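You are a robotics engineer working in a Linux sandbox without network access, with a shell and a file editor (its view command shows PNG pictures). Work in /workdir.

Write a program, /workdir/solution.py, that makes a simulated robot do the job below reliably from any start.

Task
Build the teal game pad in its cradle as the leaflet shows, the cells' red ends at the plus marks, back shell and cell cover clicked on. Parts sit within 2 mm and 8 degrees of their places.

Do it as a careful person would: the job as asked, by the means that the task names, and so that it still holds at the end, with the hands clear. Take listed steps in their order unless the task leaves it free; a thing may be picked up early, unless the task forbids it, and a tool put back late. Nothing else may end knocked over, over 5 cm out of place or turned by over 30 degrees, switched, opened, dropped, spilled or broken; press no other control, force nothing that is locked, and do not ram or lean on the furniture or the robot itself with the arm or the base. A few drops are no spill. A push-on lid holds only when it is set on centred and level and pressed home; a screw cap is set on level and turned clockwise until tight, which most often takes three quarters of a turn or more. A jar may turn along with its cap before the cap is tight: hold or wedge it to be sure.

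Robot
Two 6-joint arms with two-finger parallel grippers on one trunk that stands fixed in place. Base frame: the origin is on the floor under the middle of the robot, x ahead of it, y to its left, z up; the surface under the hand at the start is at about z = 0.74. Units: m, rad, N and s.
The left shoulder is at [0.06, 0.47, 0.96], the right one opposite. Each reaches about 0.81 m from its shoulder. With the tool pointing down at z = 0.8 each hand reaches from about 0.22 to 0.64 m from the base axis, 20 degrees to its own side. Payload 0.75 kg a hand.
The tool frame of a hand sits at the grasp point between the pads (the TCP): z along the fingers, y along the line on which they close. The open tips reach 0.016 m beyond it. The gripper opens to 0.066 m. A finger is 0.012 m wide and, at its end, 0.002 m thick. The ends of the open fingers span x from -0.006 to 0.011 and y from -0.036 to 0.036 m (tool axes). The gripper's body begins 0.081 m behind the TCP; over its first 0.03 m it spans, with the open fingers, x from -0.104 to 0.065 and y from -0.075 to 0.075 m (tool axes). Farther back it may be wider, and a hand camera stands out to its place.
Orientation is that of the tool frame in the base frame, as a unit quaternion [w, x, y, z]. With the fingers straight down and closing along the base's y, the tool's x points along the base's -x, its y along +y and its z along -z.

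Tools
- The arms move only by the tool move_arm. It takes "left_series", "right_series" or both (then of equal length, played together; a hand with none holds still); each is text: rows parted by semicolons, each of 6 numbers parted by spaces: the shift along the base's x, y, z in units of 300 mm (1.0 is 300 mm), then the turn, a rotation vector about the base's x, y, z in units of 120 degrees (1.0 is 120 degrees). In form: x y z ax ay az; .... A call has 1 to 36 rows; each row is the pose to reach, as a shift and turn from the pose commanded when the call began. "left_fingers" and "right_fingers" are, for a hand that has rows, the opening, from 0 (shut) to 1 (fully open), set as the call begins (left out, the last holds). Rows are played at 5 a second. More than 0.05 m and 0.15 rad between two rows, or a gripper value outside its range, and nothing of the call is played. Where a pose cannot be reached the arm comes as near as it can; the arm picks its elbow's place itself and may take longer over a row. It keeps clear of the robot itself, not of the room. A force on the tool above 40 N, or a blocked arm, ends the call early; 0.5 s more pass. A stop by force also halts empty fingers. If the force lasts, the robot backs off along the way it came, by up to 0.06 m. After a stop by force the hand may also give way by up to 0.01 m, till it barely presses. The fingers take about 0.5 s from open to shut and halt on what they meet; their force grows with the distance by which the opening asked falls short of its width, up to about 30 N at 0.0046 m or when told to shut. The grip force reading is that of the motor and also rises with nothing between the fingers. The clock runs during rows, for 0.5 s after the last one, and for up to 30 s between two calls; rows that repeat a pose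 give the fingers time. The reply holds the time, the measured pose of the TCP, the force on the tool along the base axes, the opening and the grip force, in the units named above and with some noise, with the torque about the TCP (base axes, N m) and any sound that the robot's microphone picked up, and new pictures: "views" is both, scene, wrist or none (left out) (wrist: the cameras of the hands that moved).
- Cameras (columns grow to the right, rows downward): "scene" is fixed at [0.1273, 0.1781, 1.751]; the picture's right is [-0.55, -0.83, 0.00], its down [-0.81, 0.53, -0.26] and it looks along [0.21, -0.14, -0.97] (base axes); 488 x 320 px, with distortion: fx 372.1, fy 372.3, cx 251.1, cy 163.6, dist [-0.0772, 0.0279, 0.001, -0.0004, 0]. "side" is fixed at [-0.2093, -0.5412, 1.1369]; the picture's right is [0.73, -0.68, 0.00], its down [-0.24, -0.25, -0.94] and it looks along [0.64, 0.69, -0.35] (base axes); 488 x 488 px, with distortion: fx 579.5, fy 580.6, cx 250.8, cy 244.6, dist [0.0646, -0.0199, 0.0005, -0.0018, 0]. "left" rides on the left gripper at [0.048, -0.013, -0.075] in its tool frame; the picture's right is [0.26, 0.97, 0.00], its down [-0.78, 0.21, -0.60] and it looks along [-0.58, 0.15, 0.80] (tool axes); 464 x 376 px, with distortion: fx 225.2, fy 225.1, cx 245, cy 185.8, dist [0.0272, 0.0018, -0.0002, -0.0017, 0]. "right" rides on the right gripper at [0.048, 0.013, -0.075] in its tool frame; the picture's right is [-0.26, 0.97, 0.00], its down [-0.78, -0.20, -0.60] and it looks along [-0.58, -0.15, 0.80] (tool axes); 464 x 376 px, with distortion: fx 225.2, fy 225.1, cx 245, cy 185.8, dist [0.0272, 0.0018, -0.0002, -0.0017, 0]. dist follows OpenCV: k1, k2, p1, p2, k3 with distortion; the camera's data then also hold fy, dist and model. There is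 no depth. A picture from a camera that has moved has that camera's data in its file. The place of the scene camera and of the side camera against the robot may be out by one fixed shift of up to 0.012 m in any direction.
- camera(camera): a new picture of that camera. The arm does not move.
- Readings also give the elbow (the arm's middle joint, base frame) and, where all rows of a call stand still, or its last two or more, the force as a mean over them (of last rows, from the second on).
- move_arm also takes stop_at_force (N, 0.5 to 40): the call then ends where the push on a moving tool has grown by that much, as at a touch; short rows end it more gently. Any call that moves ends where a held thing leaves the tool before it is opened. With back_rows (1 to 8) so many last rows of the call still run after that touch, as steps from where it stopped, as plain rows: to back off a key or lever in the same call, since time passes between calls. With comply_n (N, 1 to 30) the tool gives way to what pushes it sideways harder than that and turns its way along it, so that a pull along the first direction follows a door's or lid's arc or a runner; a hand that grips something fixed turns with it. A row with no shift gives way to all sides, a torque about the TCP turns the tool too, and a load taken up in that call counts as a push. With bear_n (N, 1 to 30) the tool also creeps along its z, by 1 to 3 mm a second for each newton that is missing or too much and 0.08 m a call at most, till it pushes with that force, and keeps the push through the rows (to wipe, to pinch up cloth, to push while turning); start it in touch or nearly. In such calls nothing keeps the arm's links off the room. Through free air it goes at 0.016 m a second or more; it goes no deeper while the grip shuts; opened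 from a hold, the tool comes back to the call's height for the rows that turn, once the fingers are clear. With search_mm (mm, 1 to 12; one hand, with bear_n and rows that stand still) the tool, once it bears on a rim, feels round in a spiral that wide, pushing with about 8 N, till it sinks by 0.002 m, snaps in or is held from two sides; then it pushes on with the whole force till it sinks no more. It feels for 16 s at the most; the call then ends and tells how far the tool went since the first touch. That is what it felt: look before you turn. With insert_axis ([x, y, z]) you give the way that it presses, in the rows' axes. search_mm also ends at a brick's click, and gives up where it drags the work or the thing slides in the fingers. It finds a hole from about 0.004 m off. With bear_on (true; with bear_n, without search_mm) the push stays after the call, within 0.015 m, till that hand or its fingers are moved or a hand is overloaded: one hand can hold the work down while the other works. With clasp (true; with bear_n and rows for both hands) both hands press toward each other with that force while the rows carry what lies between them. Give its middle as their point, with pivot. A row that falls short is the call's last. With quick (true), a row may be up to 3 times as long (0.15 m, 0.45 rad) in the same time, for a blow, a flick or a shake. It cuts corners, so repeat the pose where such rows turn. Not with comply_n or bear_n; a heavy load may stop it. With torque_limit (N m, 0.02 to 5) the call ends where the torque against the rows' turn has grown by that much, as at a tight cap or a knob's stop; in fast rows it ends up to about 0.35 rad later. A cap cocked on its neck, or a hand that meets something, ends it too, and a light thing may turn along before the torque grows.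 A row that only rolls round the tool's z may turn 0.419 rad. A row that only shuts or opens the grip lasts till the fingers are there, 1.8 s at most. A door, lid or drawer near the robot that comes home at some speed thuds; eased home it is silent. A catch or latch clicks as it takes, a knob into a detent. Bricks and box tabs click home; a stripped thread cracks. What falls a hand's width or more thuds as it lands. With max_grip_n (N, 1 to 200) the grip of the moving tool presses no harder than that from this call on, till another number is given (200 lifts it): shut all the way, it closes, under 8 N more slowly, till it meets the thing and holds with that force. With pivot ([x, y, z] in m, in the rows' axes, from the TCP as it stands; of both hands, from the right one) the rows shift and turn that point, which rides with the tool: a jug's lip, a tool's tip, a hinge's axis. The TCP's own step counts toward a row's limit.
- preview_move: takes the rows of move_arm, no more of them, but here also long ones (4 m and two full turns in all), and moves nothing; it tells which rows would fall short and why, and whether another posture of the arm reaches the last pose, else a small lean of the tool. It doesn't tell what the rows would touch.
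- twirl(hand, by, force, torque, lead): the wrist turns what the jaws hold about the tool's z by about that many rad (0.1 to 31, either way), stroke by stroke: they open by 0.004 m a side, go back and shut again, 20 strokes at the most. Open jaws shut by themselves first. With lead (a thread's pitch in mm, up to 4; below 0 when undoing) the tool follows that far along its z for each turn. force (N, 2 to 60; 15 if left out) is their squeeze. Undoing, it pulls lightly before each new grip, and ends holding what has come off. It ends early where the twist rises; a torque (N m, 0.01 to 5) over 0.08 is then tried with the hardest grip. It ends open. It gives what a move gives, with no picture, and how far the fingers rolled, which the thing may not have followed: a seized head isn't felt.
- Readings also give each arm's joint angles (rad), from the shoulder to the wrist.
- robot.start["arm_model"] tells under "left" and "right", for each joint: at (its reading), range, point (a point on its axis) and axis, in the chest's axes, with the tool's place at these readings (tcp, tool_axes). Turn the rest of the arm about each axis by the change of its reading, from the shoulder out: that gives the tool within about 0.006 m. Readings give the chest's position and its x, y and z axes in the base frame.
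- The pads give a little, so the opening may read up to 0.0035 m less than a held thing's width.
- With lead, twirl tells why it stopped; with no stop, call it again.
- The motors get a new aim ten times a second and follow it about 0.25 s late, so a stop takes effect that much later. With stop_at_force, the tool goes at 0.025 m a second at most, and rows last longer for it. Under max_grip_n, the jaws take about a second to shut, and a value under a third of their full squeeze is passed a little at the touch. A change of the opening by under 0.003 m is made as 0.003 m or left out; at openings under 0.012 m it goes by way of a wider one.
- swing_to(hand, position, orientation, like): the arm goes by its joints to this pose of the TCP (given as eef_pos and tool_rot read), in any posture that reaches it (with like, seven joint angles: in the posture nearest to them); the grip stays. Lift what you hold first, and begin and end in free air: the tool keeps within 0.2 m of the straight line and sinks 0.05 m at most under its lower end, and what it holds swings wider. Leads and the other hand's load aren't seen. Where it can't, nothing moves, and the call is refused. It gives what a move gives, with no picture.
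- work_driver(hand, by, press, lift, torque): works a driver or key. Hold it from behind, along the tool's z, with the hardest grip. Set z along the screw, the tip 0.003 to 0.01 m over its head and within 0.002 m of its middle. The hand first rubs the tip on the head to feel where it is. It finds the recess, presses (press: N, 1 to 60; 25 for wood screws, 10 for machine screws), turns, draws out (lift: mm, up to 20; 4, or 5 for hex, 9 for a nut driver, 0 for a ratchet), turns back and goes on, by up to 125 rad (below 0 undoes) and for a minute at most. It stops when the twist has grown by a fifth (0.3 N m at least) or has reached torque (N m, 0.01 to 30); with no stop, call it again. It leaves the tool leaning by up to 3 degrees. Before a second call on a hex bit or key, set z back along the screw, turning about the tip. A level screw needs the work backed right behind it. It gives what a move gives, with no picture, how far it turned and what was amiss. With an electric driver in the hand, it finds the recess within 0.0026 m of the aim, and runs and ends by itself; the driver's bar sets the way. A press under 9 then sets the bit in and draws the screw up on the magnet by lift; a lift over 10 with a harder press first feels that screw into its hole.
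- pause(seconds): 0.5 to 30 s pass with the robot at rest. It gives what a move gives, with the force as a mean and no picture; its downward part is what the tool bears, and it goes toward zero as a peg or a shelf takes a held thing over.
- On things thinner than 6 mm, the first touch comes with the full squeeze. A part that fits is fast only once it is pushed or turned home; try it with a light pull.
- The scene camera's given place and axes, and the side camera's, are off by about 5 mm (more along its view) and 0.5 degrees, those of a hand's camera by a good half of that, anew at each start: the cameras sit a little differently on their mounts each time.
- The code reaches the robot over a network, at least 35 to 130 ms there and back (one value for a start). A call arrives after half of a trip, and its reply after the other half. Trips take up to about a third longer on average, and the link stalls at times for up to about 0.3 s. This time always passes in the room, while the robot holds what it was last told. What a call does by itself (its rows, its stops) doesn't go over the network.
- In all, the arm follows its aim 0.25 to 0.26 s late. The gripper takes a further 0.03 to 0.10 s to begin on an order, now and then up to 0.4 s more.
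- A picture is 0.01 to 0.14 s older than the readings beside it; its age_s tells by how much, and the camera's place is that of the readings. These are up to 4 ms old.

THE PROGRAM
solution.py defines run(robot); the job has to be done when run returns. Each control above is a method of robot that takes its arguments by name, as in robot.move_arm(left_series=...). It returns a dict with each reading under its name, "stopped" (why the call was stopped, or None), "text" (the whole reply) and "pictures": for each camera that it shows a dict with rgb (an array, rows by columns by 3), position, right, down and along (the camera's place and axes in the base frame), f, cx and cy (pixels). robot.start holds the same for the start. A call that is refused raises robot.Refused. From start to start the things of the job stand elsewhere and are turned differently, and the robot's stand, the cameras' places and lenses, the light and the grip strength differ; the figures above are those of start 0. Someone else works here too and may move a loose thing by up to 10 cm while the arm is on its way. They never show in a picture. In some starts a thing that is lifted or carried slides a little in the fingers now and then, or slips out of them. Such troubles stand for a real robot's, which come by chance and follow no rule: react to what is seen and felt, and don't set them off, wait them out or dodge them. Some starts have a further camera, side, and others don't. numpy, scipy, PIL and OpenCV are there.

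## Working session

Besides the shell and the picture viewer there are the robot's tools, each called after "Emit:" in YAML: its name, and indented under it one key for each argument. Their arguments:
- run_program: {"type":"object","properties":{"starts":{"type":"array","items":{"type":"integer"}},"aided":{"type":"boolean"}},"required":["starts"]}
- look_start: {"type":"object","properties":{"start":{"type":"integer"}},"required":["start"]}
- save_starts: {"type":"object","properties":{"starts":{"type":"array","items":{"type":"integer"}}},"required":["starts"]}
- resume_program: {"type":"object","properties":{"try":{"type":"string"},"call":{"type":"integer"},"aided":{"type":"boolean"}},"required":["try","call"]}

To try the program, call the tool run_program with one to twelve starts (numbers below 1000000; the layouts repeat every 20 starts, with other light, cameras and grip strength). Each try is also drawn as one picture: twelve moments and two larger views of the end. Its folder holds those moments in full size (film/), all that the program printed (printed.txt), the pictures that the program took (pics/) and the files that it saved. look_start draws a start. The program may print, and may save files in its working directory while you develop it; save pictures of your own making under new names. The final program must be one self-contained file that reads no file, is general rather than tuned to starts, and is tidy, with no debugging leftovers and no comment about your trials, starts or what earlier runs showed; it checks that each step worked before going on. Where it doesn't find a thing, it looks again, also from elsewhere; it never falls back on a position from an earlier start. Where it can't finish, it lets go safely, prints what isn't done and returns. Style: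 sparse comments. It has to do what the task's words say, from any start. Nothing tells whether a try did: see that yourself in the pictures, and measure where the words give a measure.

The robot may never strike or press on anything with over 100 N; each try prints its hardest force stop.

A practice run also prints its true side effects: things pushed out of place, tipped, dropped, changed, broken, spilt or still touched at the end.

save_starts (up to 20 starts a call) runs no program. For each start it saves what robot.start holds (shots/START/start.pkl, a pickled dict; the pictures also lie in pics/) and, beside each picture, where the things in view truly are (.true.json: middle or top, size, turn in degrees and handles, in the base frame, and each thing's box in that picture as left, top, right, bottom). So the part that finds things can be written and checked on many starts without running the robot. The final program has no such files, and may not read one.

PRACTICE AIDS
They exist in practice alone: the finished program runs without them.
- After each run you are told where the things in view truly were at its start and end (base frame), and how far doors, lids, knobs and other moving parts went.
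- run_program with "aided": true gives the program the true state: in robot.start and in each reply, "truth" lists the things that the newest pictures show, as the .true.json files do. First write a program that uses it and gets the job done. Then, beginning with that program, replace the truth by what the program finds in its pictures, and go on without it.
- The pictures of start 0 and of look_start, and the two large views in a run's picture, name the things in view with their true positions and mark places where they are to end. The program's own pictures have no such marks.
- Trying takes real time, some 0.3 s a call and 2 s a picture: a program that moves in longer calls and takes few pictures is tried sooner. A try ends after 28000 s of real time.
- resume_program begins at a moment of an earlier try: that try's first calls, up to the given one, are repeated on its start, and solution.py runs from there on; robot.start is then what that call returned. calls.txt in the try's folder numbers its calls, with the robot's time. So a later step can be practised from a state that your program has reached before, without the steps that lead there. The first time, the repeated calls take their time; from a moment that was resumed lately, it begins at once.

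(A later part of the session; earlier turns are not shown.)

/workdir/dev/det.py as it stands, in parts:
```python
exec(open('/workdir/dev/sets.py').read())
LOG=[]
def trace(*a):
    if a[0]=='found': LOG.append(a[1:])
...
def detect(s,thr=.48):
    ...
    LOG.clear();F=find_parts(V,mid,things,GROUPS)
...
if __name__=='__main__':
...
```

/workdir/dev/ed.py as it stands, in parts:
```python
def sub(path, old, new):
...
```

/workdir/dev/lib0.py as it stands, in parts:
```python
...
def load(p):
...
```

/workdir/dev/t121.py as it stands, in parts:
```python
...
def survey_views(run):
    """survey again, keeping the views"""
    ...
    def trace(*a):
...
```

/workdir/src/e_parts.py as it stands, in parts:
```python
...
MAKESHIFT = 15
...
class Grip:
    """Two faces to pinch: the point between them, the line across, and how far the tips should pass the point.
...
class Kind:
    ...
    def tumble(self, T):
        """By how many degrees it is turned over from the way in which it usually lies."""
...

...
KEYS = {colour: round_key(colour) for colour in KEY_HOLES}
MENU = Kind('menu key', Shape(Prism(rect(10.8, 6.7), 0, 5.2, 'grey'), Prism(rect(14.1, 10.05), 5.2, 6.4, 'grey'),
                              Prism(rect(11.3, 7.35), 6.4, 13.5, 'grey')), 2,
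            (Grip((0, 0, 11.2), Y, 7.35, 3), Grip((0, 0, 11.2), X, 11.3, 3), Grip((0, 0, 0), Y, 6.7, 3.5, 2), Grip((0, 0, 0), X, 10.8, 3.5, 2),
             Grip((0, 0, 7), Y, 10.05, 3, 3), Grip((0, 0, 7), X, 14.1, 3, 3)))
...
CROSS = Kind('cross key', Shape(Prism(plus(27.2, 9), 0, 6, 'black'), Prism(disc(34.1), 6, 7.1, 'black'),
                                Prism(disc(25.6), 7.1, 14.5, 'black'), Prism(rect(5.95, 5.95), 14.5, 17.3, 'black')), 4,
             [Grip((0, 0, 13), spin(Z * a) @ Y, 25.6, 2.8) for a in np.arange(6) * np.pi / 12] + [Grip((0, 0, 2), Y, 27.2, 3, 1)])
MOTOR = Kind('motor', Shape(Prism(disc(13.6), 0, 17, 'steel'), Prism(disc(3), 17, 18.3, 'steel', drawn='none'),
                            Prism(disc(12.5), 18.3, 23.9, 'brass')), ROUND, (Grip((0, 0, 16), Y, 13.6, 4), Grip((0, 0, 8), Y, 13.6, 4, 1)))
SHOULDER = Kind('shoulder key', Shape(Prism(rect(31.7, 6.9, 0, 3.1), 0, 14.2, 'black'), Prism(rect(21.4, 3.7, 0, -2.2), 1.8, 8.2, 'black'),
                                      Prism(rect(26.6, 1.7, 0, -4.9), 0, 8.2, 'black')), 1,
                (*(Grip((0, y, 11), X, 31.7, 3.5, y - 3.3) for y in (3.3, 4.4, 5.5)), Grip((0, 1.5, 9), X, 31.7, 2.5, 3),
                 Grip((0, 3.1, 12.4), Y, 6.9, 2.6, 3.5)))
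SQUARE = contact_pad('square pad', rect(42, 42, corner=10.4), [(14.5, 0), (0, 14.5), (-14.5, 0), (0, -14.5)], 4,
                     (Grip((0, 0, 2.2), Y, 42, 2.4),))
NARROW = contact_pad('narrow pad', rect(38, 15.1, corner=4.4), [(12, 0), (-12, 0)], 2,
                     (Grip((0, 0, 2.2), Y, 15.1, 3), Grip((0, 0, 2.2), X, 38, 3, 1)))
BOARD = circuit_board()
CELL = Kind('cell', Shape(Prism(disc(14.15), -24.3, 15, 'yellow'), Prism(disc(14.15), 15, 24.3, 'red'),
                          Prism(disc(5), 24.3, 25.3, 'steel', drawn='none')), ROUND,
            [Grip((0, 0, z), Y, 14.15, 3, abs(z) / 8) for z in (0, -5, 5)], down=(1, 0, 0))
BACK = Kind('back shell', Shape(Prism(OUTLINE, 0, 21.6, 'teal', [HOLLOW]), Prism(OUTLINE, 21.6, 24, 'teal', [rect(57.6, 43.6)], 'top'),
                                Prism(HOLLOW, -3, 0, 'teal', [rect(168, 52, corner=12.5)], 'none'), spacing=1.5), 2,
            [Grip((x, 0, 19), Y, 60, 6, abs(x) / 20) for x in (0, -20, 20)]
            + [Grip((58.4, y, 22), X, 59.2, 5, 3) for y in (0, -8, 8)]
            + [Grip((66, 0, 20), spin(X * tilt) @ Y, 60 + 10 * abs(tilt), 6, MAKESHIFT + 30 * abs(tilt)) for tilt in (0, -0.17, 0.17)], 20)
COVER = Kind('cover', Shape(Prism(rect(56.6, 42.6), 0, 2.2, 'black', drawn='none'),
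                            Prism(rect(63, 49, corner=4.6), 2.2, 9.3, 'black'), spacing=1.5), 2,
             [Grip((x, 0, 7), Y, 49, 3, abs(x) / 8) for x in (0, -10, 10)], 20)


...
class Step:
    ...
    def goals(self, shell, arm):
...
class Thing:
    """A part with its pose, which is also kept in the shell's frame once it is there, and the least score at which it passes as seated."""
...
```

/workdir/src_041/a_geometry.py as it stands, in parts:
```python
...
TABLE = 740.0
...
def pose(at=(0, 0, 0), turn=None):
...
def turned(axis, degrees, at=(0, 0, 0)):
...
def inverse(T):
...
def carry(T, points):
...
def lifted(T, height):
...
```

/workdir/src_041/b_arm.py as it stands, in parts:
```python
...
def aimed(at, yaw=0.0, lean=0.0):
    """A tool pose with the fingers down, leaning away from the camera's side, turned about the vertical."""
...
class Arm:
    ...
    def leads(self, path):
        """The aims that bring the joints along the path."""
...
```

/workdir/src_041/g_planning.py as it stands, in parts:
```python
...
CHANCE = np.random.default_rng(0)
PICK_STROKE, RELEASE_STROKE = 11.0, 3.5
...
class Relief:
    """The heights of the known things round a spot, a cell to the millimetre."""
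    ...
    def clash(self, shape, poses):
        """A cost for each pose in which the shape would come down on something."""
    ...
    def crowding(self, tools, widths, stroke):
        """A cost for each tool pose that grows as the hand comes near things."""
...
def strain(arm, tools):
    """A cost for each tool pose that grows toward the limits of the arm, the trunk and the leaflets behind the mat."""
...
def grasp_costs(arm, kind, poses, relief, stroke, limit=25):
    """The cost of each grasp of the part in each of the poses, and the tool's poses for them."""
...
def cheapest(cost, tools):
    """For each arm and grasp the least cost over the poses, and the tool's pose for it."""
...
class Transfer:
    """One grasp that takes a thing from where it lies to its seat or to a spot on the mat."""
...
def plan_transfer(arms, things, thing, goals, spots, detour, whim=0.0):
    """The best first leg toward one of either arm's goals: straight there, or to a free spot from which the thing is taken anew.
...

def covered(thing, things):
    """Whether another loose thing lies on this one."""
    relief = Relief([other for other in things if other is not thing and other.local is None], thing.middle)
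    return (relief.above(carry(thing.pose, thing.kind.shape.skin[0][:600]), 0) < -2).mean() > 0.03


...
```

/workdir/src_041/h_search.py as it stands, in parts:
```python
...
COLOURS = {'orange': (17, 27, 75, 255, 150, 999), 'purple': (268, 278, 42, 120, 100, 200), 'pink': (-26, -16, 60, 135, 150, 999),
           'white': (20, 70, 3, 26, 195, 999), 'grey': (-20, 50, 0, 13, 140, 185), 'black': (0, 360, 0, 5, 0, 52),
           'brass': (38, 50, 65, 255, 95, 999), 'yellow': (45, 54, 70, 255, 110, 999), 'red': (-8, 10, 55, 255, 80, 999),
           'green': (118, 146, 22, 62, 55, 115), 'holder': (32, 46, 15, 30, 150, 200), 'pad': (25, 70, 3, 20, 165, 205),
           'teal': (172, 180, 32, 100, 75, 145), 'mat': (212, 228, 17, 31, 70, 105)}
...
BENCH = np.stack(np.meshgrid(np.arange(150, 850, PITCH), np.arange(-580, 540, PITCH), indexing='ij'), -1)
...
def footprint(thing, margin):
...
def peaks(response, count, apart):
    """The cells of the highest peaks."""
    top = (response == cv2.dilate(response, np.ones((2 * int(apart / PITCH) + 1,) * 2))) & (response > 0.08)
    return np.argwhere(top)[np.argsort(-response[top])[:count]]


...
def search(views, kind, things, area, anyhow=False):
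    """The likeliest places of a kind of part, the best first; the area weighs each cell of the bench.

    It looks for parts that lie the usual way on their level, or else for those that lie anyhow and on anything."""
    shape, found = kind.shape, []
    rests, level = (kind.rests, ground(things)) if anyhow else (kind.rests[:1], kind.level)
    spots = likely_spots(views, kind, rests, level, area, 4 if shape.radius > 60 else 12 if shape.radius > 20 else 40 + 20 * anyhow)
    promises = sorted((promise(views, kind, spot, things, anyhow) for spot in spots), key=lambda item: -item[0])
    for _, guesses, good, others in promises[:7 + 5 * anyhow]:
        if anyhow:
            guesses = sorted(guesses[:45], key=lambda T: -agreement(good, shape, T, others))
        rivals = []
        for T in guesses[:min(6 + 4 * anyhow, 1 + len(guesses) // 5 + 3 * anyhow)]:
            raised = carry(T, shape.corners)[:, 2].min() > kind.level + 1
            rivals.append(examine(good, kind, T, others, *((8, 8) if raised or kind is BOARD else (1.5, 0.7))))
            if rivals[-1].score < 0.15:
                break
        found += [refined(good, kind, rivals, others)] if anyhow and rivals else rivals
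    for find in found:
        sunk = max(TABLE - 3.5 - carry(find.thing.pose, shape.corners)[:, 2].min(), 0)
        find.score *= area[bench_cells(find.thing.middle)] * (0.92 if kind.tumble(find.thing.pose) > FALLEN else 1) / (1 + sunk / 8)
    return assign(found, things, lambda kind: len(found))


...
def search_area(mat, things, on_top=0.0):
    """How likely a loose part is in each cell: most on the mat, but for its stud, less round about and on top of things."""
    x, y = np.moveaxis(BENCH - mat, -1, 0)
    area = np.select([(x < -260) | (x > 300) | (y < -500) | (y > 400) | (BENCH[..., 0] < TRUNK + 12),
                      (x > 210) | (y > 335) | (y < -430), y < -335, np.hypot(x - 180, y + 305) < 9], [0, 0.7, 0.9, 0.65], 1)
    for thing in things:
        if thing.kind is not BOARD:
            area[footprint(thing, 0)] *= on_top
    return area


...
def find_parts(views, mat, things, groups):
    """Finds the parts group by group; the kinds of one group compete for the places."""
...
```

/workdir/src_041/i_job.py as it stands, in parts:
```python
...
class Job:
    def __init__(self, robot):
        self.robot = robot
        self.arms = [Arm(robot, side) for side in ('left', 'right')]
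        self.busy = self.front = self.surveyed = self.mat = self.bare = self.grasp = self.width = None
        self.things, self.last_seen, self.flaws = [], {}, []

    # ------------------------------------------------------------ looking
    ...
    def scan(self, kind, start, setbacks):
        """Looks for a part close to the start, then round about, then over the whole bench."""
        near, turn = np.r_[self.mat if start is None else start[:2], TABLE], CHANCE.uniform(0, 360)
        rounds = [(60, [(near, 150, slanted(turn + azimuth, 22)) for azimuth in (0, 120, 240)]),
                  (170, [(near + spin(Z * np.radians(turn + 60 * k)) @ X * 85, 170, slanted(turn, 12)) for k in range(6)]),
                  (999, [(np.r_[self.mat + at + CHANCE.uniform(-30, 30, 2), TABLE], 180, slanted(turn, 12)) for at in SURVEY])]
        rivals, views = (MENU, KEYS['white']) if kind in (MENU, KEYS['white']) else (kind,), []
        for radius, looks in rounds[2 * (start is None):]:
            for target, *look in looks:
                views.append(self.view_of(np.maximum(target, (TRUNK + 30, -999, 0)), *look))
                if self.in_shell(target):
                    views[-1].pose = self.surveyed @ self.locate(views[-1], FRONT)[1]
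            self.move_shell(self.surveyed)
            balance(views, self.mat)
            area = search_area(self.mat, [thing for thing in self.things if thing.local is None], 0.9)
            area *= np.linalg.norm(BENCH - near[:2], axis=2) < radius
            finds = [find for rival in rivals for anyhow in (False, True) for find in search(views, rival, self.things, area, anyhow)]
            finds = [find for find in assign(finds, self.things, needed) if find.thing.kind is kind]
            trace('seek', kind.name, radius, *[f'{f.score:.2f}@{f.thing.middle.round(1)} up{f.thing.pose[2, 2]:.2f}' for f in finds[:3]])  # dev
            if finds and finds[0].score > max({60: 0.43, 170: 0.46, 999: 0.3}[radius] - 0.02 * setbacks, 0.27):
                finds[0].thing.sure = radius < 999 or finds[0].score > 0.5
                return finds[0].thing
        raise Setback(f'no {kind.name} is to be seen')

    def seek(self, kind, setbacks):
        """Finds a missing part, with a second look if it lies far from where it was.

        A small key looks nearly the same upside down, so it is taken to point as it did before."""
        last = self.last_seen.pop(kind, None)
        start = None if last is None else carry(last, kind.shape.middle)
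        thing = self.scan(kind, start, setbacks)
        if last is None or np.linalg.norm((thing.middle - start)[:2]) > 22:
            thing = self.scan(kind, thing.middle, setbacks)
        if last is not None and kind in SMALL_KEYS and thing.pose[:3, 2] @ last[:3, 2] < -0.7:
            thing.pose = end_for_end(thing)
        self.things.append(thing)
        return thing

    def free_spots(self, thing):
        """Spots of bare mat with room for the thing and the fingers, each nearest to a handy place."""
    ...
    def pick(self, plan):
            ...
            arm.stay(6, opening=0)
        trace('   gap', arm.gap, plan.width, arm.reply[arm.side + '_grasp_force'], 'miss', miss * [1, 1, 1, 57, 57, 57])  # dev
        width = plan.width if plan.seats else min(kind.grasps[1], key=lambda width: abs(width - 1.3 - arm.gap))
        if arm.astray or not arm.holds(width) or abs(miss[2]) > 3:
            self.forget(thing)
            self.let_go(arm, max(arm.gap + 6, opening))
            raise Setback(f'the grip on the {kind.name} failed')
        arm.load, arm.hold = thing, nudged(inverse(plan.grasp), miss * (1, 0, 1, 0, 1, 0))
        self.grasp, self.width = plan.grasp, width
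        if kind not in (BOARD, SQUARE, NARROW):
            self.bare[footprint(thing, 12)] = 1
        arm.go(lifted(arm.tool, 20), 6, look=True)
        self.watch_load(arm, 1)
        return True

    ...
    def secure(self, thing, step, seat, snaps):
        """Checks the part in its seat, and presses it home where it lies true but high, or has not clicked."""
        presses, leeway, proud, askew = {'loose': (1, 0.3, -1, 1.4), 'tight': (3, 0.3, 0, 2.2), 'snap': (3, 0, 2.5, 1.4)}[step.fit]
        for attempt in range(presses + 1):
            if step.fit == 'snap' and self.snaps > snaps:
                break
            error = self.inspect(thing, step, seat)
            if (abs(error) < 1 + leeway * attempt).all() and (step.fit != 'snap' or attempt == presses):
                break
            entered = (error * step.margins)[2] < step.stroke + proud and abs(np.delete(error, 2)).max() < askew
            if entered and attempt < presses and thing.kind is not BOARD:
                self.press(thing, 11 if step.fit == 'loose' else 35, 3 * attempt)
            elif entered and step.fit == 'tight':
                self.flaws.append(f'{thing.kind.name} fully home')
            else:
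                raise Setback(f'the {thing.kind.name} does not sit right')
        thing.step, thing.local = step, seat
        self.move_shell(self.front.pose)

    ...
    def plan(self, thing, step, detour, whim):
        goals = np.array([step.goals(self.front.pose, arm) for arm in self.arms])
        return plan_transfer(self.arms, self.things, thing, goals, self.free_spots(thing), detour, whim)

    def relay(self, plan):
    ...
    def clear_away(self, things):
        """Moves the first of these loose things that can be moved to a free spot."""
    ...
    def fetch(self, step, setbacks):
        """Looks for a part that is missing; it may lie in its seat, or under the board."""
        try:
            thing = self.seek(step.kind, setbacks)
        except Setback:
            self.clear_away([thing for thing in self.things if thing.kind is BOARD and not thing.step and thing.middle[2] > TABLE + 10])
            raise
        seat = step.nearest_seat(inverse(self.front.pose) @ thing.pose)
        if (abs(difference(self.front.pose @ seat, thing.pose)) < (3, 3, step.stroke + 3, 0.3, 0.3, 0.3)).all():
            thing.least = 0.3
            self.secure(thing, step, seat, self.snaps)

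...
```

View /workdir/sheet.png

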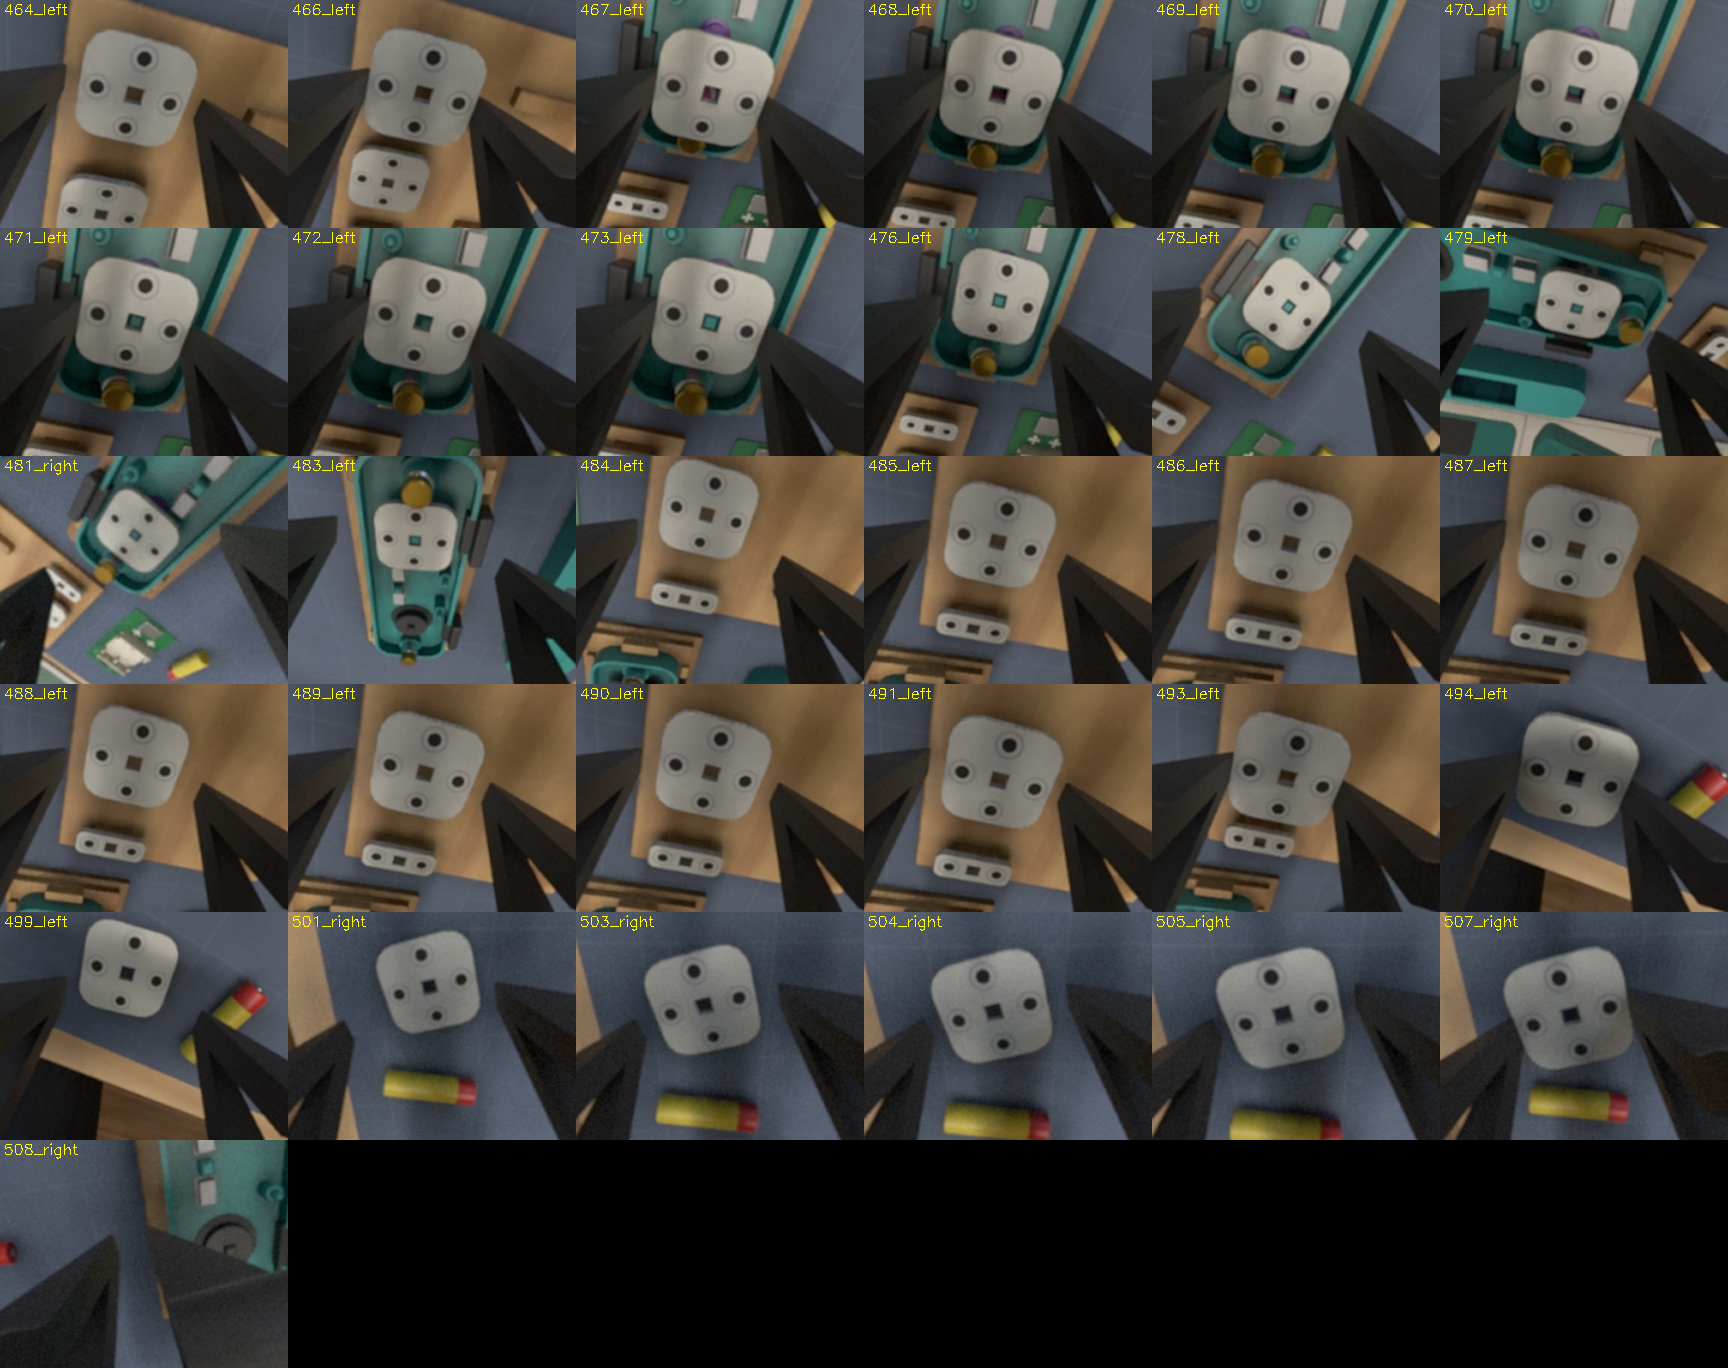

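```bash
cd /workdir; for r in runs/0{28,29,30}_start*; do [ -f $r/trace.txt ] && grep -a " gap .* 42" $r/trace.txt | sed "s|^|${r##*/} |" | cut -c1-150; done | head -70
```

```text
028_start66 [341]    gap 41.3 42 9.4 miss [ 0.87  0.07 -0.2   0.06  0.35  0.2 ]
028_start66 [358]    gap 41.3 42 8.8 miss [-0.07  0.13  0.5   0.16 -0.42 -0.13]
028_start67 [371]    gap 41.8 42 10.1 miss [-0.66 -0.63 -0.39 -0.11  0.11  0.12]
028_start67 [397]    gap 41.8 42 9.4 miss [-0.79  0.29  0.78  0.03 -0.04  0.27]
028_start67 [410]    gap 41.8 42 9.7 miss [-0.75 -0.35  0.19  0.02 -0.43  0.19]
028_start81 [392]    gap 41.8 42 8.9 miss [-0.55  0.47 -0.18 -0.07  0.   -0.39]
028_start81 [413]    gap 41.8 42 8.9 miss [ 0.07 -0.55 -1.27  0.23  0.03 -0.22]
028_start81 [431]    gap 41.8 42 9.7 miss [-0.43 -1.33  0.12 -0.12  0.14 -0.05]
028_start85 [356]    gap 41.5 42 9.3 miss [-0.93 -0.24 -1.06  0.27 -0.29  0.  ]
028_start85 [372]    gap 41.8 42 9.6 miss [-0.69  0.15 -0.94 -0.24 -0.31 -0.34]
028_start85 [385]    gap 41.8 42 9.6 miss [ 0.69 -0.4  -0.13  0.29  0.21 -0.09]
028_start93 [504]    gap 41.8 42 9.6 miss [ 1.07 -0.09  0.27  0.26  0.08 -0.19]
028_start93 [522]    gap 41.8 42 9.8 miss [ 0.58 -0.78 -0.83  0.2   0.31  0.09]
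029_start68 [405]    gap 41.4 42 9.5 miss [-1.21  1.07  0.25 -0.09  0.08  0.36]
029_start68 [418]    gap 41.8 42 9.3 miss [ 0.5   0.05 -0.37  0.35  0.03 -0.03]
029_start68 [440]    gap 41.8 42 8.8 miss [-1.07  1.01 -0.56 -0.5  -0.16  0.28]
029_start68 [453]    gap 41.8 42 9.3 miss [ 0.74 -0.97  0.4  -0.22  0.31  0.01]
029_start69 [369]    gap 41.5 42 8.0 miss [ 1.63  0.06  0.13 -0.17  0.18  0.09]
029_start69 [386]    gap 41.5 42 8.1 miss [-0.29 -0.03  0.13 -0.02 -0.    0.17]
029_start71 [406]    gap 41.8 42 8.3 miss [ 0.47 -0.69  0.81  0.19  0.04  0.33]
029_start71 [424]    gap 41.3 42 9.0 miss [-0.79 -0.24  0.14 -0.07  0.07  0.27]
029_start72 [415]    gap 41.8 42 7.9 miss [-0.14  1.27 -0.86 -0.17 -0.44 -0.03]
029_start72 [432]    gap 41.8 42 9.8 miss [-0.58  0.04 -0.4  -0.08 -0.16  0.02]
029_start75 [397]    gap 41.8 42 9.8 miss [-0.62  0.22  0.77 -0.05 -0.01  0.01]
029_start75 [418]    gap 41.4 42 8.3 miss [-1.17 -0.08  0.33  0.04 -0.11 -0.12]
029_start94 [520]    gap 41.8 42 8.9 miss [-0.04 -0.69  0.33 -0.03 -0.16  0.35]
029_start94 [551]    gap 41.8 42 9.3 miss [-0.19  0.55 -0.79  0.21 -0.09  0.18]
029_start94 [577]    gap 41.5 42 8.8 miss [ 1.72 -0.27 -1.16  0.2  -0.17 -0.36]
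030_start76 [430]    gap 41.8 42 7.9 miss [-0.32  1.15 -0.58 -0.31 -0.05 -0.13]
030_start76 [447]    gap 41.8 42 8.5 miss [ 0.26 -0.69 -0.03 -0.03  0.05 -0.05]
030_start77 [426]    gap 41.4 42 8.4 miss [-0.78 -0.95 -0.6   0.07 -0.38  0.07]
030_start77 [445]    gap 41.4 42 9.5 miss [-0.76 -0.87 -0.79  0.21 -0.38 -0.15]
030_start78 [394]    gap 41.4 42 9.2 miss [-0.57  0.03 -0.94 -0.24 -0.22  0.03]
030_start78 [415]    gap 41.8 42 10.4 miss [-0.61 -1.08 -0.2   0.22 -0.01 -0.02]
030_start78 [429]    gap 41.4 42 9.3 miss [-0.08 -0.39  0.03  0.18  0.17  0.14]
030_start79 [381]    gap 41.7 42 10.0 miss [-0.34  0.85  0.01 -0.32  0.01 -0.19]
030_start79 [438]    gap 41.7 42 9.5 miss [ 1.79 -1.99 -1.05  0.13  0.22  0.17]
030_start79 [454]    gap 41.3 42 9.1 miss [ 0.66 -0.03 -0.19  0.11  0.11 -0.16]
030_start79 [470]    gap 42.1 42 8.6 miss [-1.01 -0.65  0.87  0.2  -0.27 -0.16]
030_start80 [390]    gap 41.4 42 7.9 miss [-0.07  0.12  0.76  0.03  0.28 -0.03]
030_start80 [411]    gap 41.8 42 9.3 miss [-0.31  0.36 -0.    0.01 -0.02  0.27]
```

```bash
cd /workdir; cat tr.sh; n=$(grep -a -n "left the tool" runs/030_start79/trace.txt | head -1 | cut -d: -f1); sed -n "$((n-22)),$((n+4))p" runs/030_start79/trace.txt | cut -c1-200; cat dev/rec.py
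```

```text
#!/bin/bash
# tr.sh RUN [from] [to] [pattern]
awk -v a=${2:-0} -v b=${3:-99999} '{n=substr($1,2)+0; if(n>=a&&n<=b)print}' /workdir/runs/$1/trace.txt | grep -E "${4:-STEP|LAND|WIGGLE|PUSH|turn|CHECK|SETBACK|seek|gap|PRESS|push|heard|stopped}" | sed -E 's/ +/ /g; s/\[ /[/g; s/ \]/]/g' | cut -c1-${W:-150}
[426]    base 0.66 0.66 317 [ 0.08 -1.14 -0.35 -0.04  0.19 -0.1 ]
[427]    base 0.53 0.53 344 [ 0.14 -0.87  0.38 -0.04 -0.02 -0.14]
[428]    base 0.63 0.63 383 [-0.26 -0.55 -0.23 -0.02 -0.29 -0.01]
[428]  CHECK square pad 0.73 [ 0.29  0.12  1.34  0.1  -0.31 -0.08] [0.87, 0.82, 0.69]
[430]    base 0.68 0.68 589 [ 0.31 -0.86 -0.3   0.24 -0.16 -0.09]
[432]    base 0.61 0.61 439 [ 0.26 -0.09 -0.49 -0.23 -0.04  0.15]
[432]  CHECK square pad 0.75 [ 0.37  0.22  1.21  0.4   0.06 -0.18] [0.87, 0.82, 0.69, 0.77, 0.75]
[432] STEP square pad left 19.47 relay lean 29.97 30.0 [507.43 214.76 755.09] width 42 True at [-0.12  0.    1.99]
[434]    see 0.86 346 [ 0.16 -0.38  0.02 -0.   -0.13 -0.07]
[435]    see 0.89 326 [-0.49  0.17 -0.63  0.07  0.05  0.1 ]
[436]    see 0.9 350 [ 0.22 -0.19  0.32  0.   -0.15 -0.11]
[437]    see 0.91 319 [ 0.06  0.11  0.01  0.03  0.08 -0.03]
[438]    gap 41.7 42 9.5 miss [ 1.79 -1.99 -1.05  0.13  0.22  0.17]
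[439]    held 0.91 284 [-0.52  0.05 -0.36 -0.02 -0.2  -0.1 ]
[442]    held 0.91 284 [ 0.09 -0.03 -0.12 -0.01  0.25 -0.03]
[447] STEP square pad right 4.41 seat lean 0.0 0.24 [ 363.6  -149.37  741.95] width 42 True at [0.   0.   1.96]
[450]    see 0.79 331 [-2.09 -0.08  0.06 -0.05  0.   -0.14]
[451]    see 0.78 328 [ 0.21  0.3  -0.39  0.09 -0.09  0.  ]
[452]    see 0.78 329 [-0.18 -0.32  0.27 -0.01 -0.05 -0.  ]
[453]    see 0.78 333 [-0.12 -0.07  0.03  0.02  0.06 -0.01]
[454]    gap 41.3 42 9.1 miss [ 0.66 -0.03 -0.19  0.11  0.11 -0.16]
[455]    held 0.76 297 [-1.06 -0.17 -0.67 -0.   -0.84  0.13]
[456] {'stopped': 'stopped in row 20 (right hand): the held thing left the tool; the commanded pose is now the measured one', 'stopped in row 20 (right hand)': 'the held thing left the tool; the comma
[456] stopped stopped in row 20 (right hand): the held thing left the tool; the commanded pose is now the measured one []
[456] SETBACK the right arm stopped: stopped in row 20 (right hand): the held thing left the tool; the commanded pose is now the measured one
[465] seek square pad 60 0.76@[ 446. -101.  768.] up1.00
[465] STEP square pad right 5.69 seat lean 4.77 5.77 [ 446.37 -100.53  768.43] width 42 True at [-0.03  0.    1.96]


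import os, pickle, time
_T0 = time.time()
_CALLS = [0]
def trace(*a):
    with open('trace.txt', 'a') as f:
        with np.printoptions(precision=2, suppress=True, linewidth=200):
            print(f'[{_CALLS[0]}]', *[round(float(x), 2) if isinstance(x, (float, np.floating)) else x for x in a], file=f)
def dump(**k):
    with open('log.pkl', 'ab') as f: pickle.dump(dict(call=_CALLS[0], **k), f)
def record(arm, path, free):
    dump(what='follow', side=arm.side, path=np.array(path), free=free, q=arm.q, aim=arm.aim, seen=arm.picture is not None, errors=arm.errors.copy(), force=arm.force)
def slim(r):
    r = {k: v for k, v in r.items() if k not in ('text',)}
    if r.get('pictures'): r['pictures'] = {n: {k: v for k, v in p.items() if k != 'rgb'} for n, p in r['pictures'].items()}
    return r
class Recorder:
    def __init__(self, robot):
        self.robot, self.start, self.Refused = robot, robot.start, robot.Refused
        dump(what='start', reply=slim(robot.start))
    def __getattr__(self, name):
        def call(**k):
            r = getattr(self.robot, name)(**k); _CALLS[0] += 1
            dump(what='call', name=name, args=k, reply=slim(r))
            extra = {k: v for k, v in r.items() if v and not k.startswith(('left_', 'right_', 'chest', 'clock', 'text', 'pictures', 'truth', 'stops so')) and 'joints allow' not in k}
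            if extra: trace(extra)
            return r
        return call
def shown(sighting, thing, why=''):
    dump(what='sight', side=sighting.picture.arm.side, kind=thing.kind.name, camera=sighting.camera, pose=sighting.pose, support=sighting.support, count=sighting.count, why=why, mount=sighting.picture.arm.mount, gap=sighting.picture.gap)

KINDS = {k.name: k for k in [*KEYS.values(), MENU, CROSS, MOTOR, SHOULDER, SQUARE, NARROW, BOARD, CELL, BACK, COVER, FRONT, CRADLE]}
_ARM = ('mount', 'errors', 'encoder_bias', 'drift_doubt', 'opening', 'hold', 'aim', 'astray', 'mat', 'q')
def checkpoint(job):
    state = dict(clock=job.busy.reply['clock'], busy=job.arms.index(job.busy), mat=job.mat, bare=(job.bare * 255).astype(np.uint8), width=job.width, grasp=job.grasp, surveyed=job.surveyed,
                 things=[(t.kind.name, t.pose, STEPS.index(t.step) if t.step else None, t.local, t.sure) for t in job.things],
                 last={k.name: v for k, v in job.last_seen.items()},
                 arms=[({k: getattr(a, k) for k in _ARM}, job.things.index(a.load) if a.load else None) for a in job.arms])
    os.makedirs('states', exist_ok=True)
    with open(f'states/{_CALLS[0]}.pkl', 'wb') as f: pickle.dump(state, f)
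def load_state(job, state):
    job.things = [Thing(KINDS[n], T, None if s is None else STEPS[s], *L) for n, T, s, *L in state['things']]
    job.front, job.mat, job.bare, job.width = job.things[0], state['mat'], state['bare'].astype(np.float32) / 255, state['width']
    job.grasp = state.get('grasp'); job.surveyed = state.get('surveyed', levelled(job.front.pose))
    job.busy, job.last_seen = job.arms[state['busy']], {KINDS[k]: v if v.ndim == 2 else pose(v) for k, v in state['last'].items()}
    for a, (d, load) in zip(job.arms, state['arms']):
        a.__dict__.update(d); a.load = None if load is None else job.things[load]
def restore(job):
    if job.robot.start['clock'] < 1: return False
    import glob
    s = os.getcwd().split('_start')[-1].split('_')[0]
    for f in sorted(glob.glob(f'../*_start{s}*/states/*.pkl'), reverse=True):
        state = pickle.load(open(f, 'rb'))
        if abs(state['clock'] - job.robot.start['clock']) < 0.02:
            load_state(job, state); _CALLS[0] = int(os.path.basename(f)[:-4]); trace('restored', f); return True
    raise SystemExit('no state')
def skip_steps():
    n = int(os.getcwd().split('_start')[-1].split('_')[0])
    todo = {1: STEPS[4:], 2: STEPS[14:], 3: STEPS[7:11] + STEPS[14:], 4: STEPS[9:11] + STEPS[14:], 5: STEPS[9:11]}.get(n // 100, STEPS)
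    Job.open_steps = lambda self: [step for step in todo if not any(thing.step is step for thing in self.things)]
def told(plan):
    trace('STEP', plan.thing.kind.name, plan.arm.side, plan.cost, 'seat' if plan.seats else 'relay', 'lean', angle(plan.pick[:3, 2], -Z), angle(plan.put[:3, 2], -Z), plan.thing.middle, 'width', plan.width, plan.thing.sure, 'at', carry(plan.grasp, TIP))
```

```bash
cd /workdir; cat > dev/t123.py <<'E'
import re,glob
for f in sorted(glob.glob('/workdir/runs/0[23][0-9]_start*/trace.txt')+glob.glob('/workdir/runs/041*/trace.txt')):
    if int(f.split('/')[-2][:3])<27: continue
    step=None;n=0
    for l in open(f,errors='ignore'):
        if ' STEP ' in l: step=' '.join(l.split()[2:5]);n=0
        m=re.match(r'\[(\d+)\]\s+held ([\d.]+) \d+ \[(.*)\]',l)
        if m:
            n+=1;v=[float(x) for x in m.group(3).split()]
            if n in (2,3) and float(m.group(2))>0.5 and (max(map(abs,v[:3]))>1.0 or abs(v[4])>2): print(f.split('/')[-2],m.group(1),step,n,m.group(2),v)
        if 'SETBACK' in l and ('left the' in l or 'slid' in l): print(f.split('/')[-2],l.split()[0],step,n,'***',l[20:80].strip())
E
python dev/t123.py
```

```text
027_start65 [667] shoulder key right 42 *** oulder key slid in the fingers
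028_start66 [55] pink key right 2 *** k key slid in the fingers
028_start66 [569] back shell right 1 *** ght arm stopped: stopped in row 12 (right hand): the held th
028_start93 [278] cross key right 2 *** oss key slid in the fingers
028_start93 590 board left 3.33 2 0.66 [0.88, -0.09, 0.67, 0.0, 2.98, 0.24]
029_start72 370 shoulder key right 2 0.52 [0.49, -0.03, -0.22, -0.15, 3.81, 0.25]
029_start72 [568] back shell right 0 *** ght arm stopped: stopped in row 5 (right hand): the held thi
029_start72 591 back shell right 2 0.82 [1.25, 0.01, 0.52, -0.03, 2.4, 0.14]
029_start75 [546] back shell left 1 *** ft arm stopped: stopped in row 7 (left hand): the held thing
029_start94 [252] cross key right 2 *** oss key slid in the fingers
029_start94 580 square pad right 3 0.51 [0.22, -0.38, 0.28, -0.19, -5.57, 0.2]
030_start614 392 shoulder key left 2 0.62 [0.09, 0.09, 0.05, 0.03, -2.29, -0.01]
030_start76 [236] menu key right 15 *** nu key slid in the fingers
030_start79 [298] shoulder key right 41 *** oulder key slid in the fingers
030_start79 [456] square pad right 1 *** ght arm stopped: stopped in row 20 (right hand): the held th
038_start83 [203] motor right 2.73 8 *** tor slid in the fingers
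041_start702 [342] back shell left 2 *** ft arm stopped: stopped in row 5 (left hand): the held thing
041_start709 420 board left 0.42 3 0.7 [-0.78, 0.24, -0.31, -0.37, -2.93, -0.14]
```

```bash
cd /workdir; cat det.sh; cat dev/sets.py | head -60; ls tmp/*.pkl | head -30; cat dev/ed.py
```

```text
cd /workdir; export OMP_NUM_THREADS=1; (python dev/det.py "SETS[0::2]" > tmp/m0.txt 2>&1 &  python dev/det.py "SETS[1::2]" > tmp/m1.txt 2>&1; wait); cat tmp/m0.txt tmp/m1.txt
exec(open('/workdir/dev/sv.py').read().split("if __name__")[0]);_o=ortho
exec(open('/workdir/dev/cal9.py').read().split("if __name__")[0].split('\n',1)[1]);ortho=_o
import os
SETS=[20,21,22,23,24,25,26,28,29,31,'013_start46','014_start41','014_start112','014_start118','014_start201','014_start212','014_start218']
def all_truth(s):
    out={}
    for f in glob.glob(f'/workdir/shots/{s%20}/pics/*.true.json'):
        for t in json.load(open(f))['things']: out[(t['name'],tuple(t['centre']))]=t
    return list(out.values())
def dataset(s):
    if isinstance(s,int):
        arms,V,S=calibrated(s);V=[p for p in V if p.tag in('survey','shell')];n=s
        for k,p in enumerate(V): p.call=k
    else:
        arms,V,S,_=survey_of(s);S=S['front'];n=int(s.split('start')[1])
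    balance(V,np.array([500,0]));mid,bare=find_mat(V);balance(V,mid)
    return V,S,mid,truth_things(all_truth(n))
def refs(s):
    return [Thing(KINDS[n],T) for n,T in pickle.load(open(f'/workdir/tmp/ref_{s}.pkl','rb'))]
tmp/040_start90.pkl
tmp/042_start97.pkl
tmp/all24.pkl
tmp/all31.pkl
tmp/backposes.pkl
tmp/cal.pkl
tmp/cal9_20.pkl
tmp/cal9_21.pkl
tmp/cal9_22.pkl
tmp/cal9_23.pkl
tmp/cal9_24.pkl
tmp/cal9_25.pkl
tmp/cal9_26.pkl
tmp/cal9_28.pkl
tmp/cal9_29.pkl
tmp/cal9_31.pkl
tmp/close.pkl
tmp/col.pkl
tmp/colours.pkl
tmp/fallen.pkl
tmp/finger.pkl
tmp/kin.pkl
tmp/models.pkl
tmp/ref_013_start46.pkl
tmp/ref_014_start112.pkl
tmp/ref_014_start118.pkl
tmp/ref_014_start201.pkl
tmp/ref_014_start212.pkl
tmp/ref_014_start218.pkl
tmp/ref_014_start41.pkl
def sub(path, old, new):
    path='/workdir/src/'+[f for f in __import__('os').listdir('/workdir/src') if f.startswith(path)][0]
    s=open(path).read()
    assert s.count(old)==1, (path, s.count(old), old[:70])
    open(path,'w').write(s.replace(old,new))
def between(path, start, end, new):
    path='/workdir/src/'+[f for f in __import__('os').listdir('/workdir/src') if f.startswith(path)][0]
    s=open(path).read()
    assert s.count(start)==1, (path, s.count(start), start[:70])
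    a=s.index(start); b=s.index(end,a+1)
    open(path,'w').write(s[:a]+new+s[b:])
```

```bash
cd /workdir; python - <<'E'
exec(open('dev/ed.py').read())
sub('h', '''    top = (response == cv2.dilate(''', '''    response = response + 0.01 * cv2.GaussianBlur(response, (0, 0), 1.5)
    top = (response == cv2.dilate(''')
sub('h', "4 if shape.radius > 60 else 12 if shape.radius > 20 else 40 + 20 * anyhow", "4 if shape.radius > 60 else 20 if shape.radius > 20 else 40 + 20 * anyhow")
sub('h', "(x > 210) | (y > 335)", "(x > 192) | (y > 335)")
E
cat > dev/t124.py <<'E'
__name__='x'
exec(open('/workdir/dev/t121.py').read())
old=likeness
def mk(a):
    def likeness(colours, name, shade=1.0):
        h0, h1, c0, c1, v0, v1 = COLOURS[name]
        c0, v0 = c0 * shade, v0 * shade
        hue, chroma, value = np.moveaxis(colours, -1, 0)
        off_hue = np.sin(np.radians(np.minimum(abs((hue - (h0 + h1) / 2 + 180) % 360 - 180) - (h1 - h0) / 2, 90)))
        misses = (off_hue * chroma / (9 - 6 * shade + 0.015 * chroma + a*(value-chroma)), np.maximum(c0 - chroma, chroma - c1) / (3 + 0.08 * chroma),
                  np.maximum(v0 - value, value - v1) / (10 + 0.2 * value))
        return np.exp(-0.5 * sum(np.maximum(miss, 0) ** 2 for miss in misses))
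    return likeness
WORD={'square pad':'square','narrow pad':'narrow','board':'board','cell':'pad cell','back shell':'back','cover':'cover','motor':'motor'}
for run in sys.argv[1:]:
    globals()['likeness']=old
    job,views=survey_views(run);n=int(run.split('start')[1])%20
    truth={(t['name'],tuple(t['centre'])) for f in glob.glob(f'/workdir/shots/{n}/pics/*.true.json') for t in json.load(open(f))['things']}
    for a in (0,0.025):
        globals()['likeness']=mk(a)
        groups = [[BACK], [BOARD, SQUARE, COVER], [NARROW, CELL, CROSS], [SHOULDER, MOTOR, MENU, *KEYS.values()]]
        fs=find_parts(views,job.mat,job.things[:2],groups);out=[];sc=[]
        for f in fs:
            k=f.thing.kind;c=[np.array(c)*1000 for nm,c in truth if WORD.get(k.name,k.name.split()[0]) in nm]
            d=min([np.linalg.norm((x-f.thing.middle)[:2]) for x in c],default=-1)
            bad=d>25 and k not in (CELL,)
            if bad or f.score<0.46: out.append(f"{'FALSE ' if bad else ''}{k.name} {f.score:.2f}")
            if not bad: sc.append(f.score)
        print(run,a,len(fs),f'{np.mean(sc):.3f}',out,flush=True)
E
ls shots; R=$(cd runs; ls -d 037_* 040_* 042_*); A=$(echo "$R" | sed -n 1~2p); B=$(echo "$R" | sed -n 2~2p); export OMP_NUM_THREADS=1; (python dev/t124.py $A > tmp/m0.txt 2>&1 & python dev/t124.py $B > tmp/m1.txt 2>&1 &) ; echo started
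```

```text
0
1
10
11
12
13
14
15
16
17
18
19
2
3
4
5
6
7
8
9
started
```

```bash
cd /workdir; sleep 8; python - <<'E'
exec(open('dev/ed.py').read())
# false leads
sub('i', "        self.things, self.last_seen, self.flaws = [], {}, []\n", "        self.things, self.last_seen, self.leads, self.flaws = [], {}, [], []\n")
sub('i', '''        """Looks for a part close to the start, then round about, then over the whole bench."""''',
 '''        """Looks for a part close to the start, then round about, then over the whole bench; leads that came to nothing count less."""''')
sub('i', '''            area *= np.linalg.norm(BENCH - near[:2], axis=2) < radius
''', '''            area *= np.linalg.norm(BENCH - near[:2], axis=2) < radius
            for lead in self.leads[-3:]:
                area[footprint(lead, 24)] *= 0.82
''')
sub('i', '''        self.things.append(thing)
        return thing
''', '''        self.things.append(thing)
        self.leads.append(Thing(kind, thing.pose))
        return thing
''')
sub('i', '''        self.grasp, self.width = plan.grasp, width
''', '''        self.grasp, self.width, self.leads = plan.grasp, width, []
''')
sub('i', '''        except Setback:
            self.clear_away([thing for thing in self.things if thing.kind is BOARD''', '''        except Setback:
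            self.leads = []
            self.clear_away([thing for thing in self.things if thing.kind is BOARD''')
sub('i', '''        thing.step, thing.local = step, seat
''', '''        thing.step, thing.local, self.leads = step, seat, []
''')
# toppling
sub('g', '''def covered(thing, things):''', '''def plan_toppling(arms, things, thing, spots, whim):
    """A flat thing that lies upside down is turned over as far as the hand can, and let fall from just above the mat."""
    kind, others, plans = thing.kind, [other for other in things if other is not thing], []
    grasps, widths, _ = kind.grasps
    here, yaws = Relief(others, thing.middle), np.array([turned(Z, yaw) for yaw in range(0, 360, 15)])
    each = (grasp_costs(arm, kind, thing.pose @ kind.symmetries, here, PICK_STROKE, 25 + 22 * whim) for arm in arms)
    first, picks = cheapest(*map(np.array, zip(*each)))
    for lean in (60, 66, 72):
        tool = aimed((0, 0, 0), 0, lean)
        tumbles = np.array([kind.tumble(T) for T in tool @ inverse(grasps)])
        costs = first + np.where(tumbles < 82, (tumbles / 54) ** 6, np.inf) + whim * CHANCE.random(len(grasps))
        for which, spot, drop in itertools.product(range(2), spots, (6, 20)):
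            arm, k, there = arms[which], costs[which].argmin(), Relief(others, spot)
            puts = pose((*spot, TABLE + drop - carry(tool @ inverse(grasps[k]), kind.shape.corners)[:, 2].min())) @ yaws @ tool
            cost = costs[which, k] + drop / 20 + strain(arm, puts) + strain(arm, lifted(puts, 65))
            cost += there.crowding(puts, widths[[k] * len(puts)], PICK_STROKE) + there.clash(kind.shape, puts @ inverse(grasps[k]))
            plans.append(Transfer(cost.min(), arm, thing, k, picks[which, k], puts[cost.argmin()], False))
    return min(plans, key=lambda plan: plan.cost)


def covered(thing, things):''')
sub('i', '''        goals = np.array([step.goals(self.front.pose, arm) for arm in self.arms])
        return plan_transfer(self.arms, self.things, thing, goals, self.free_spots(thing), detour, whim)
''', '''        goals, spots = np.array([step.goals(self.front.pose, arm) for arm in self.arms]), self.free_spots(thing)
        if thing.kind in FLAT and thing.kind.tumble(thing.pose) > 135:
            return plan_toppling(self.arms, self.things, thing, spots, whim)
        return plan_transfer(self.arms, self.things, thing, goals, spots, detour, whim)
''')
sub('e', '''                     (Grip((0, 0, 2.2), Y, 42, 2.4),))''', '''                     (Grip((0, 0, 1.1), Y, 42, 1.2), Grip((0, 0, 2.6), Y, 42, 1, 8), Grip((0, 0, -0.4), Y, 42, 1, MAKESHIFT)))''')
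sub('e', '''Grip((0, 0, 2.2), X, 38, 3, 1)))''', '''Grip((0, 0, 2.2), X, 38, 3, 1), Grip((0, 0, -0.4), Y, 15.1, 1, MAKESHIFT)))''')
sub('e', '''             [Grip((x, 0, 7), Y, 49, 3, abs(x) / 8) for x in (0, -10, 10)], 20)
''', '''             [Grip((x, 0, 7), Y, 49, 3, abs(x) / 8) for x in (0, -10, 10)] + [Grip((0, 0, 4.4), Y, 49, 1, MAKESHIFT)], 20)
FLAT = (SQUARE, NARROW, COVER, CROSS)
''')
E
grep -n "def inverse" -A6 src/a_geometry.py; grep -n "def pose" -A6 src/a_geometry.py; cat dev/t119.py; cat tmp/m0.txt tmp/m1.txt
```

```text
44:def inverse(T):
45-    return pose(-T[:3, :3].T @ T[:3, 3], T[:3, :3].T)
46-
47-
48-def carry(T, points):
49-    return np.asarray(points, float) @ T[:3, :3].T + T[:3, 3]
50-
32:def pose(at=(0, 0, 0), turn=None):
33-    T = np.eye(4)
34-    T[:3, 3] = at
35-    if turn is not None:
36-        T[:3, :3] = turn
37-    return T
38-
exec(open('/workdir/dev/t57.py').read())
import resource
job=jobat('041_start701',47)
for name,rest_i,at in [('narrow pad',2,(420,100)),('narrow pad',1,(420,100))]:
    kind=K[name];step=next(s for s in STEPS if s.kind is kind);th=next(t for t in job.things if t.kind is kind);keep=th.pose
    for yaw in (50,):
      th.pose=turned(Z,yaw,(*at,TABLE))@kind.rests[rest_i]
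      for leg in range(4):
        t0=time.time()
        for whim in (0,1):
            p=job.plan(th,step,3,whim)
            if np.isfinite(p.cost): break
        new=p.put@inverse(p.grasp)
        print(name,yaw,'tumble %.0f'%kind.tumble(th.pose),'whim',whim,'cost %.1f'%p.cost,p.arm.side,'seat' if p.seats else 'relay','lean %.0f %.0f'%(angle(p.pick[:3,2],-Z),angle(p.put[:3,2],-Z)),'w',p.width,'-> %.0f'%kind.tumble(new),carry(p.grasp,TIP),'%.0fs'%(time.time()-t0),resource.getrusage(0).ru_maxrss//1024,'MB')
        if p.seats or not np.isfinite(p.cost): break
        r=min(kind.rests,key=lambda r:abs(kind.tumble(r)-kind.tumble(new)));best=max((turned(Z,y,(*new[:2,3],TABLE))@r@S for y in range(0,360,5) for S in kind.symmetries),key=lambda U:np.trace(U[:3,:3].T@new[:3,:3]))
        th.pose=best
    th.pose=keep
```

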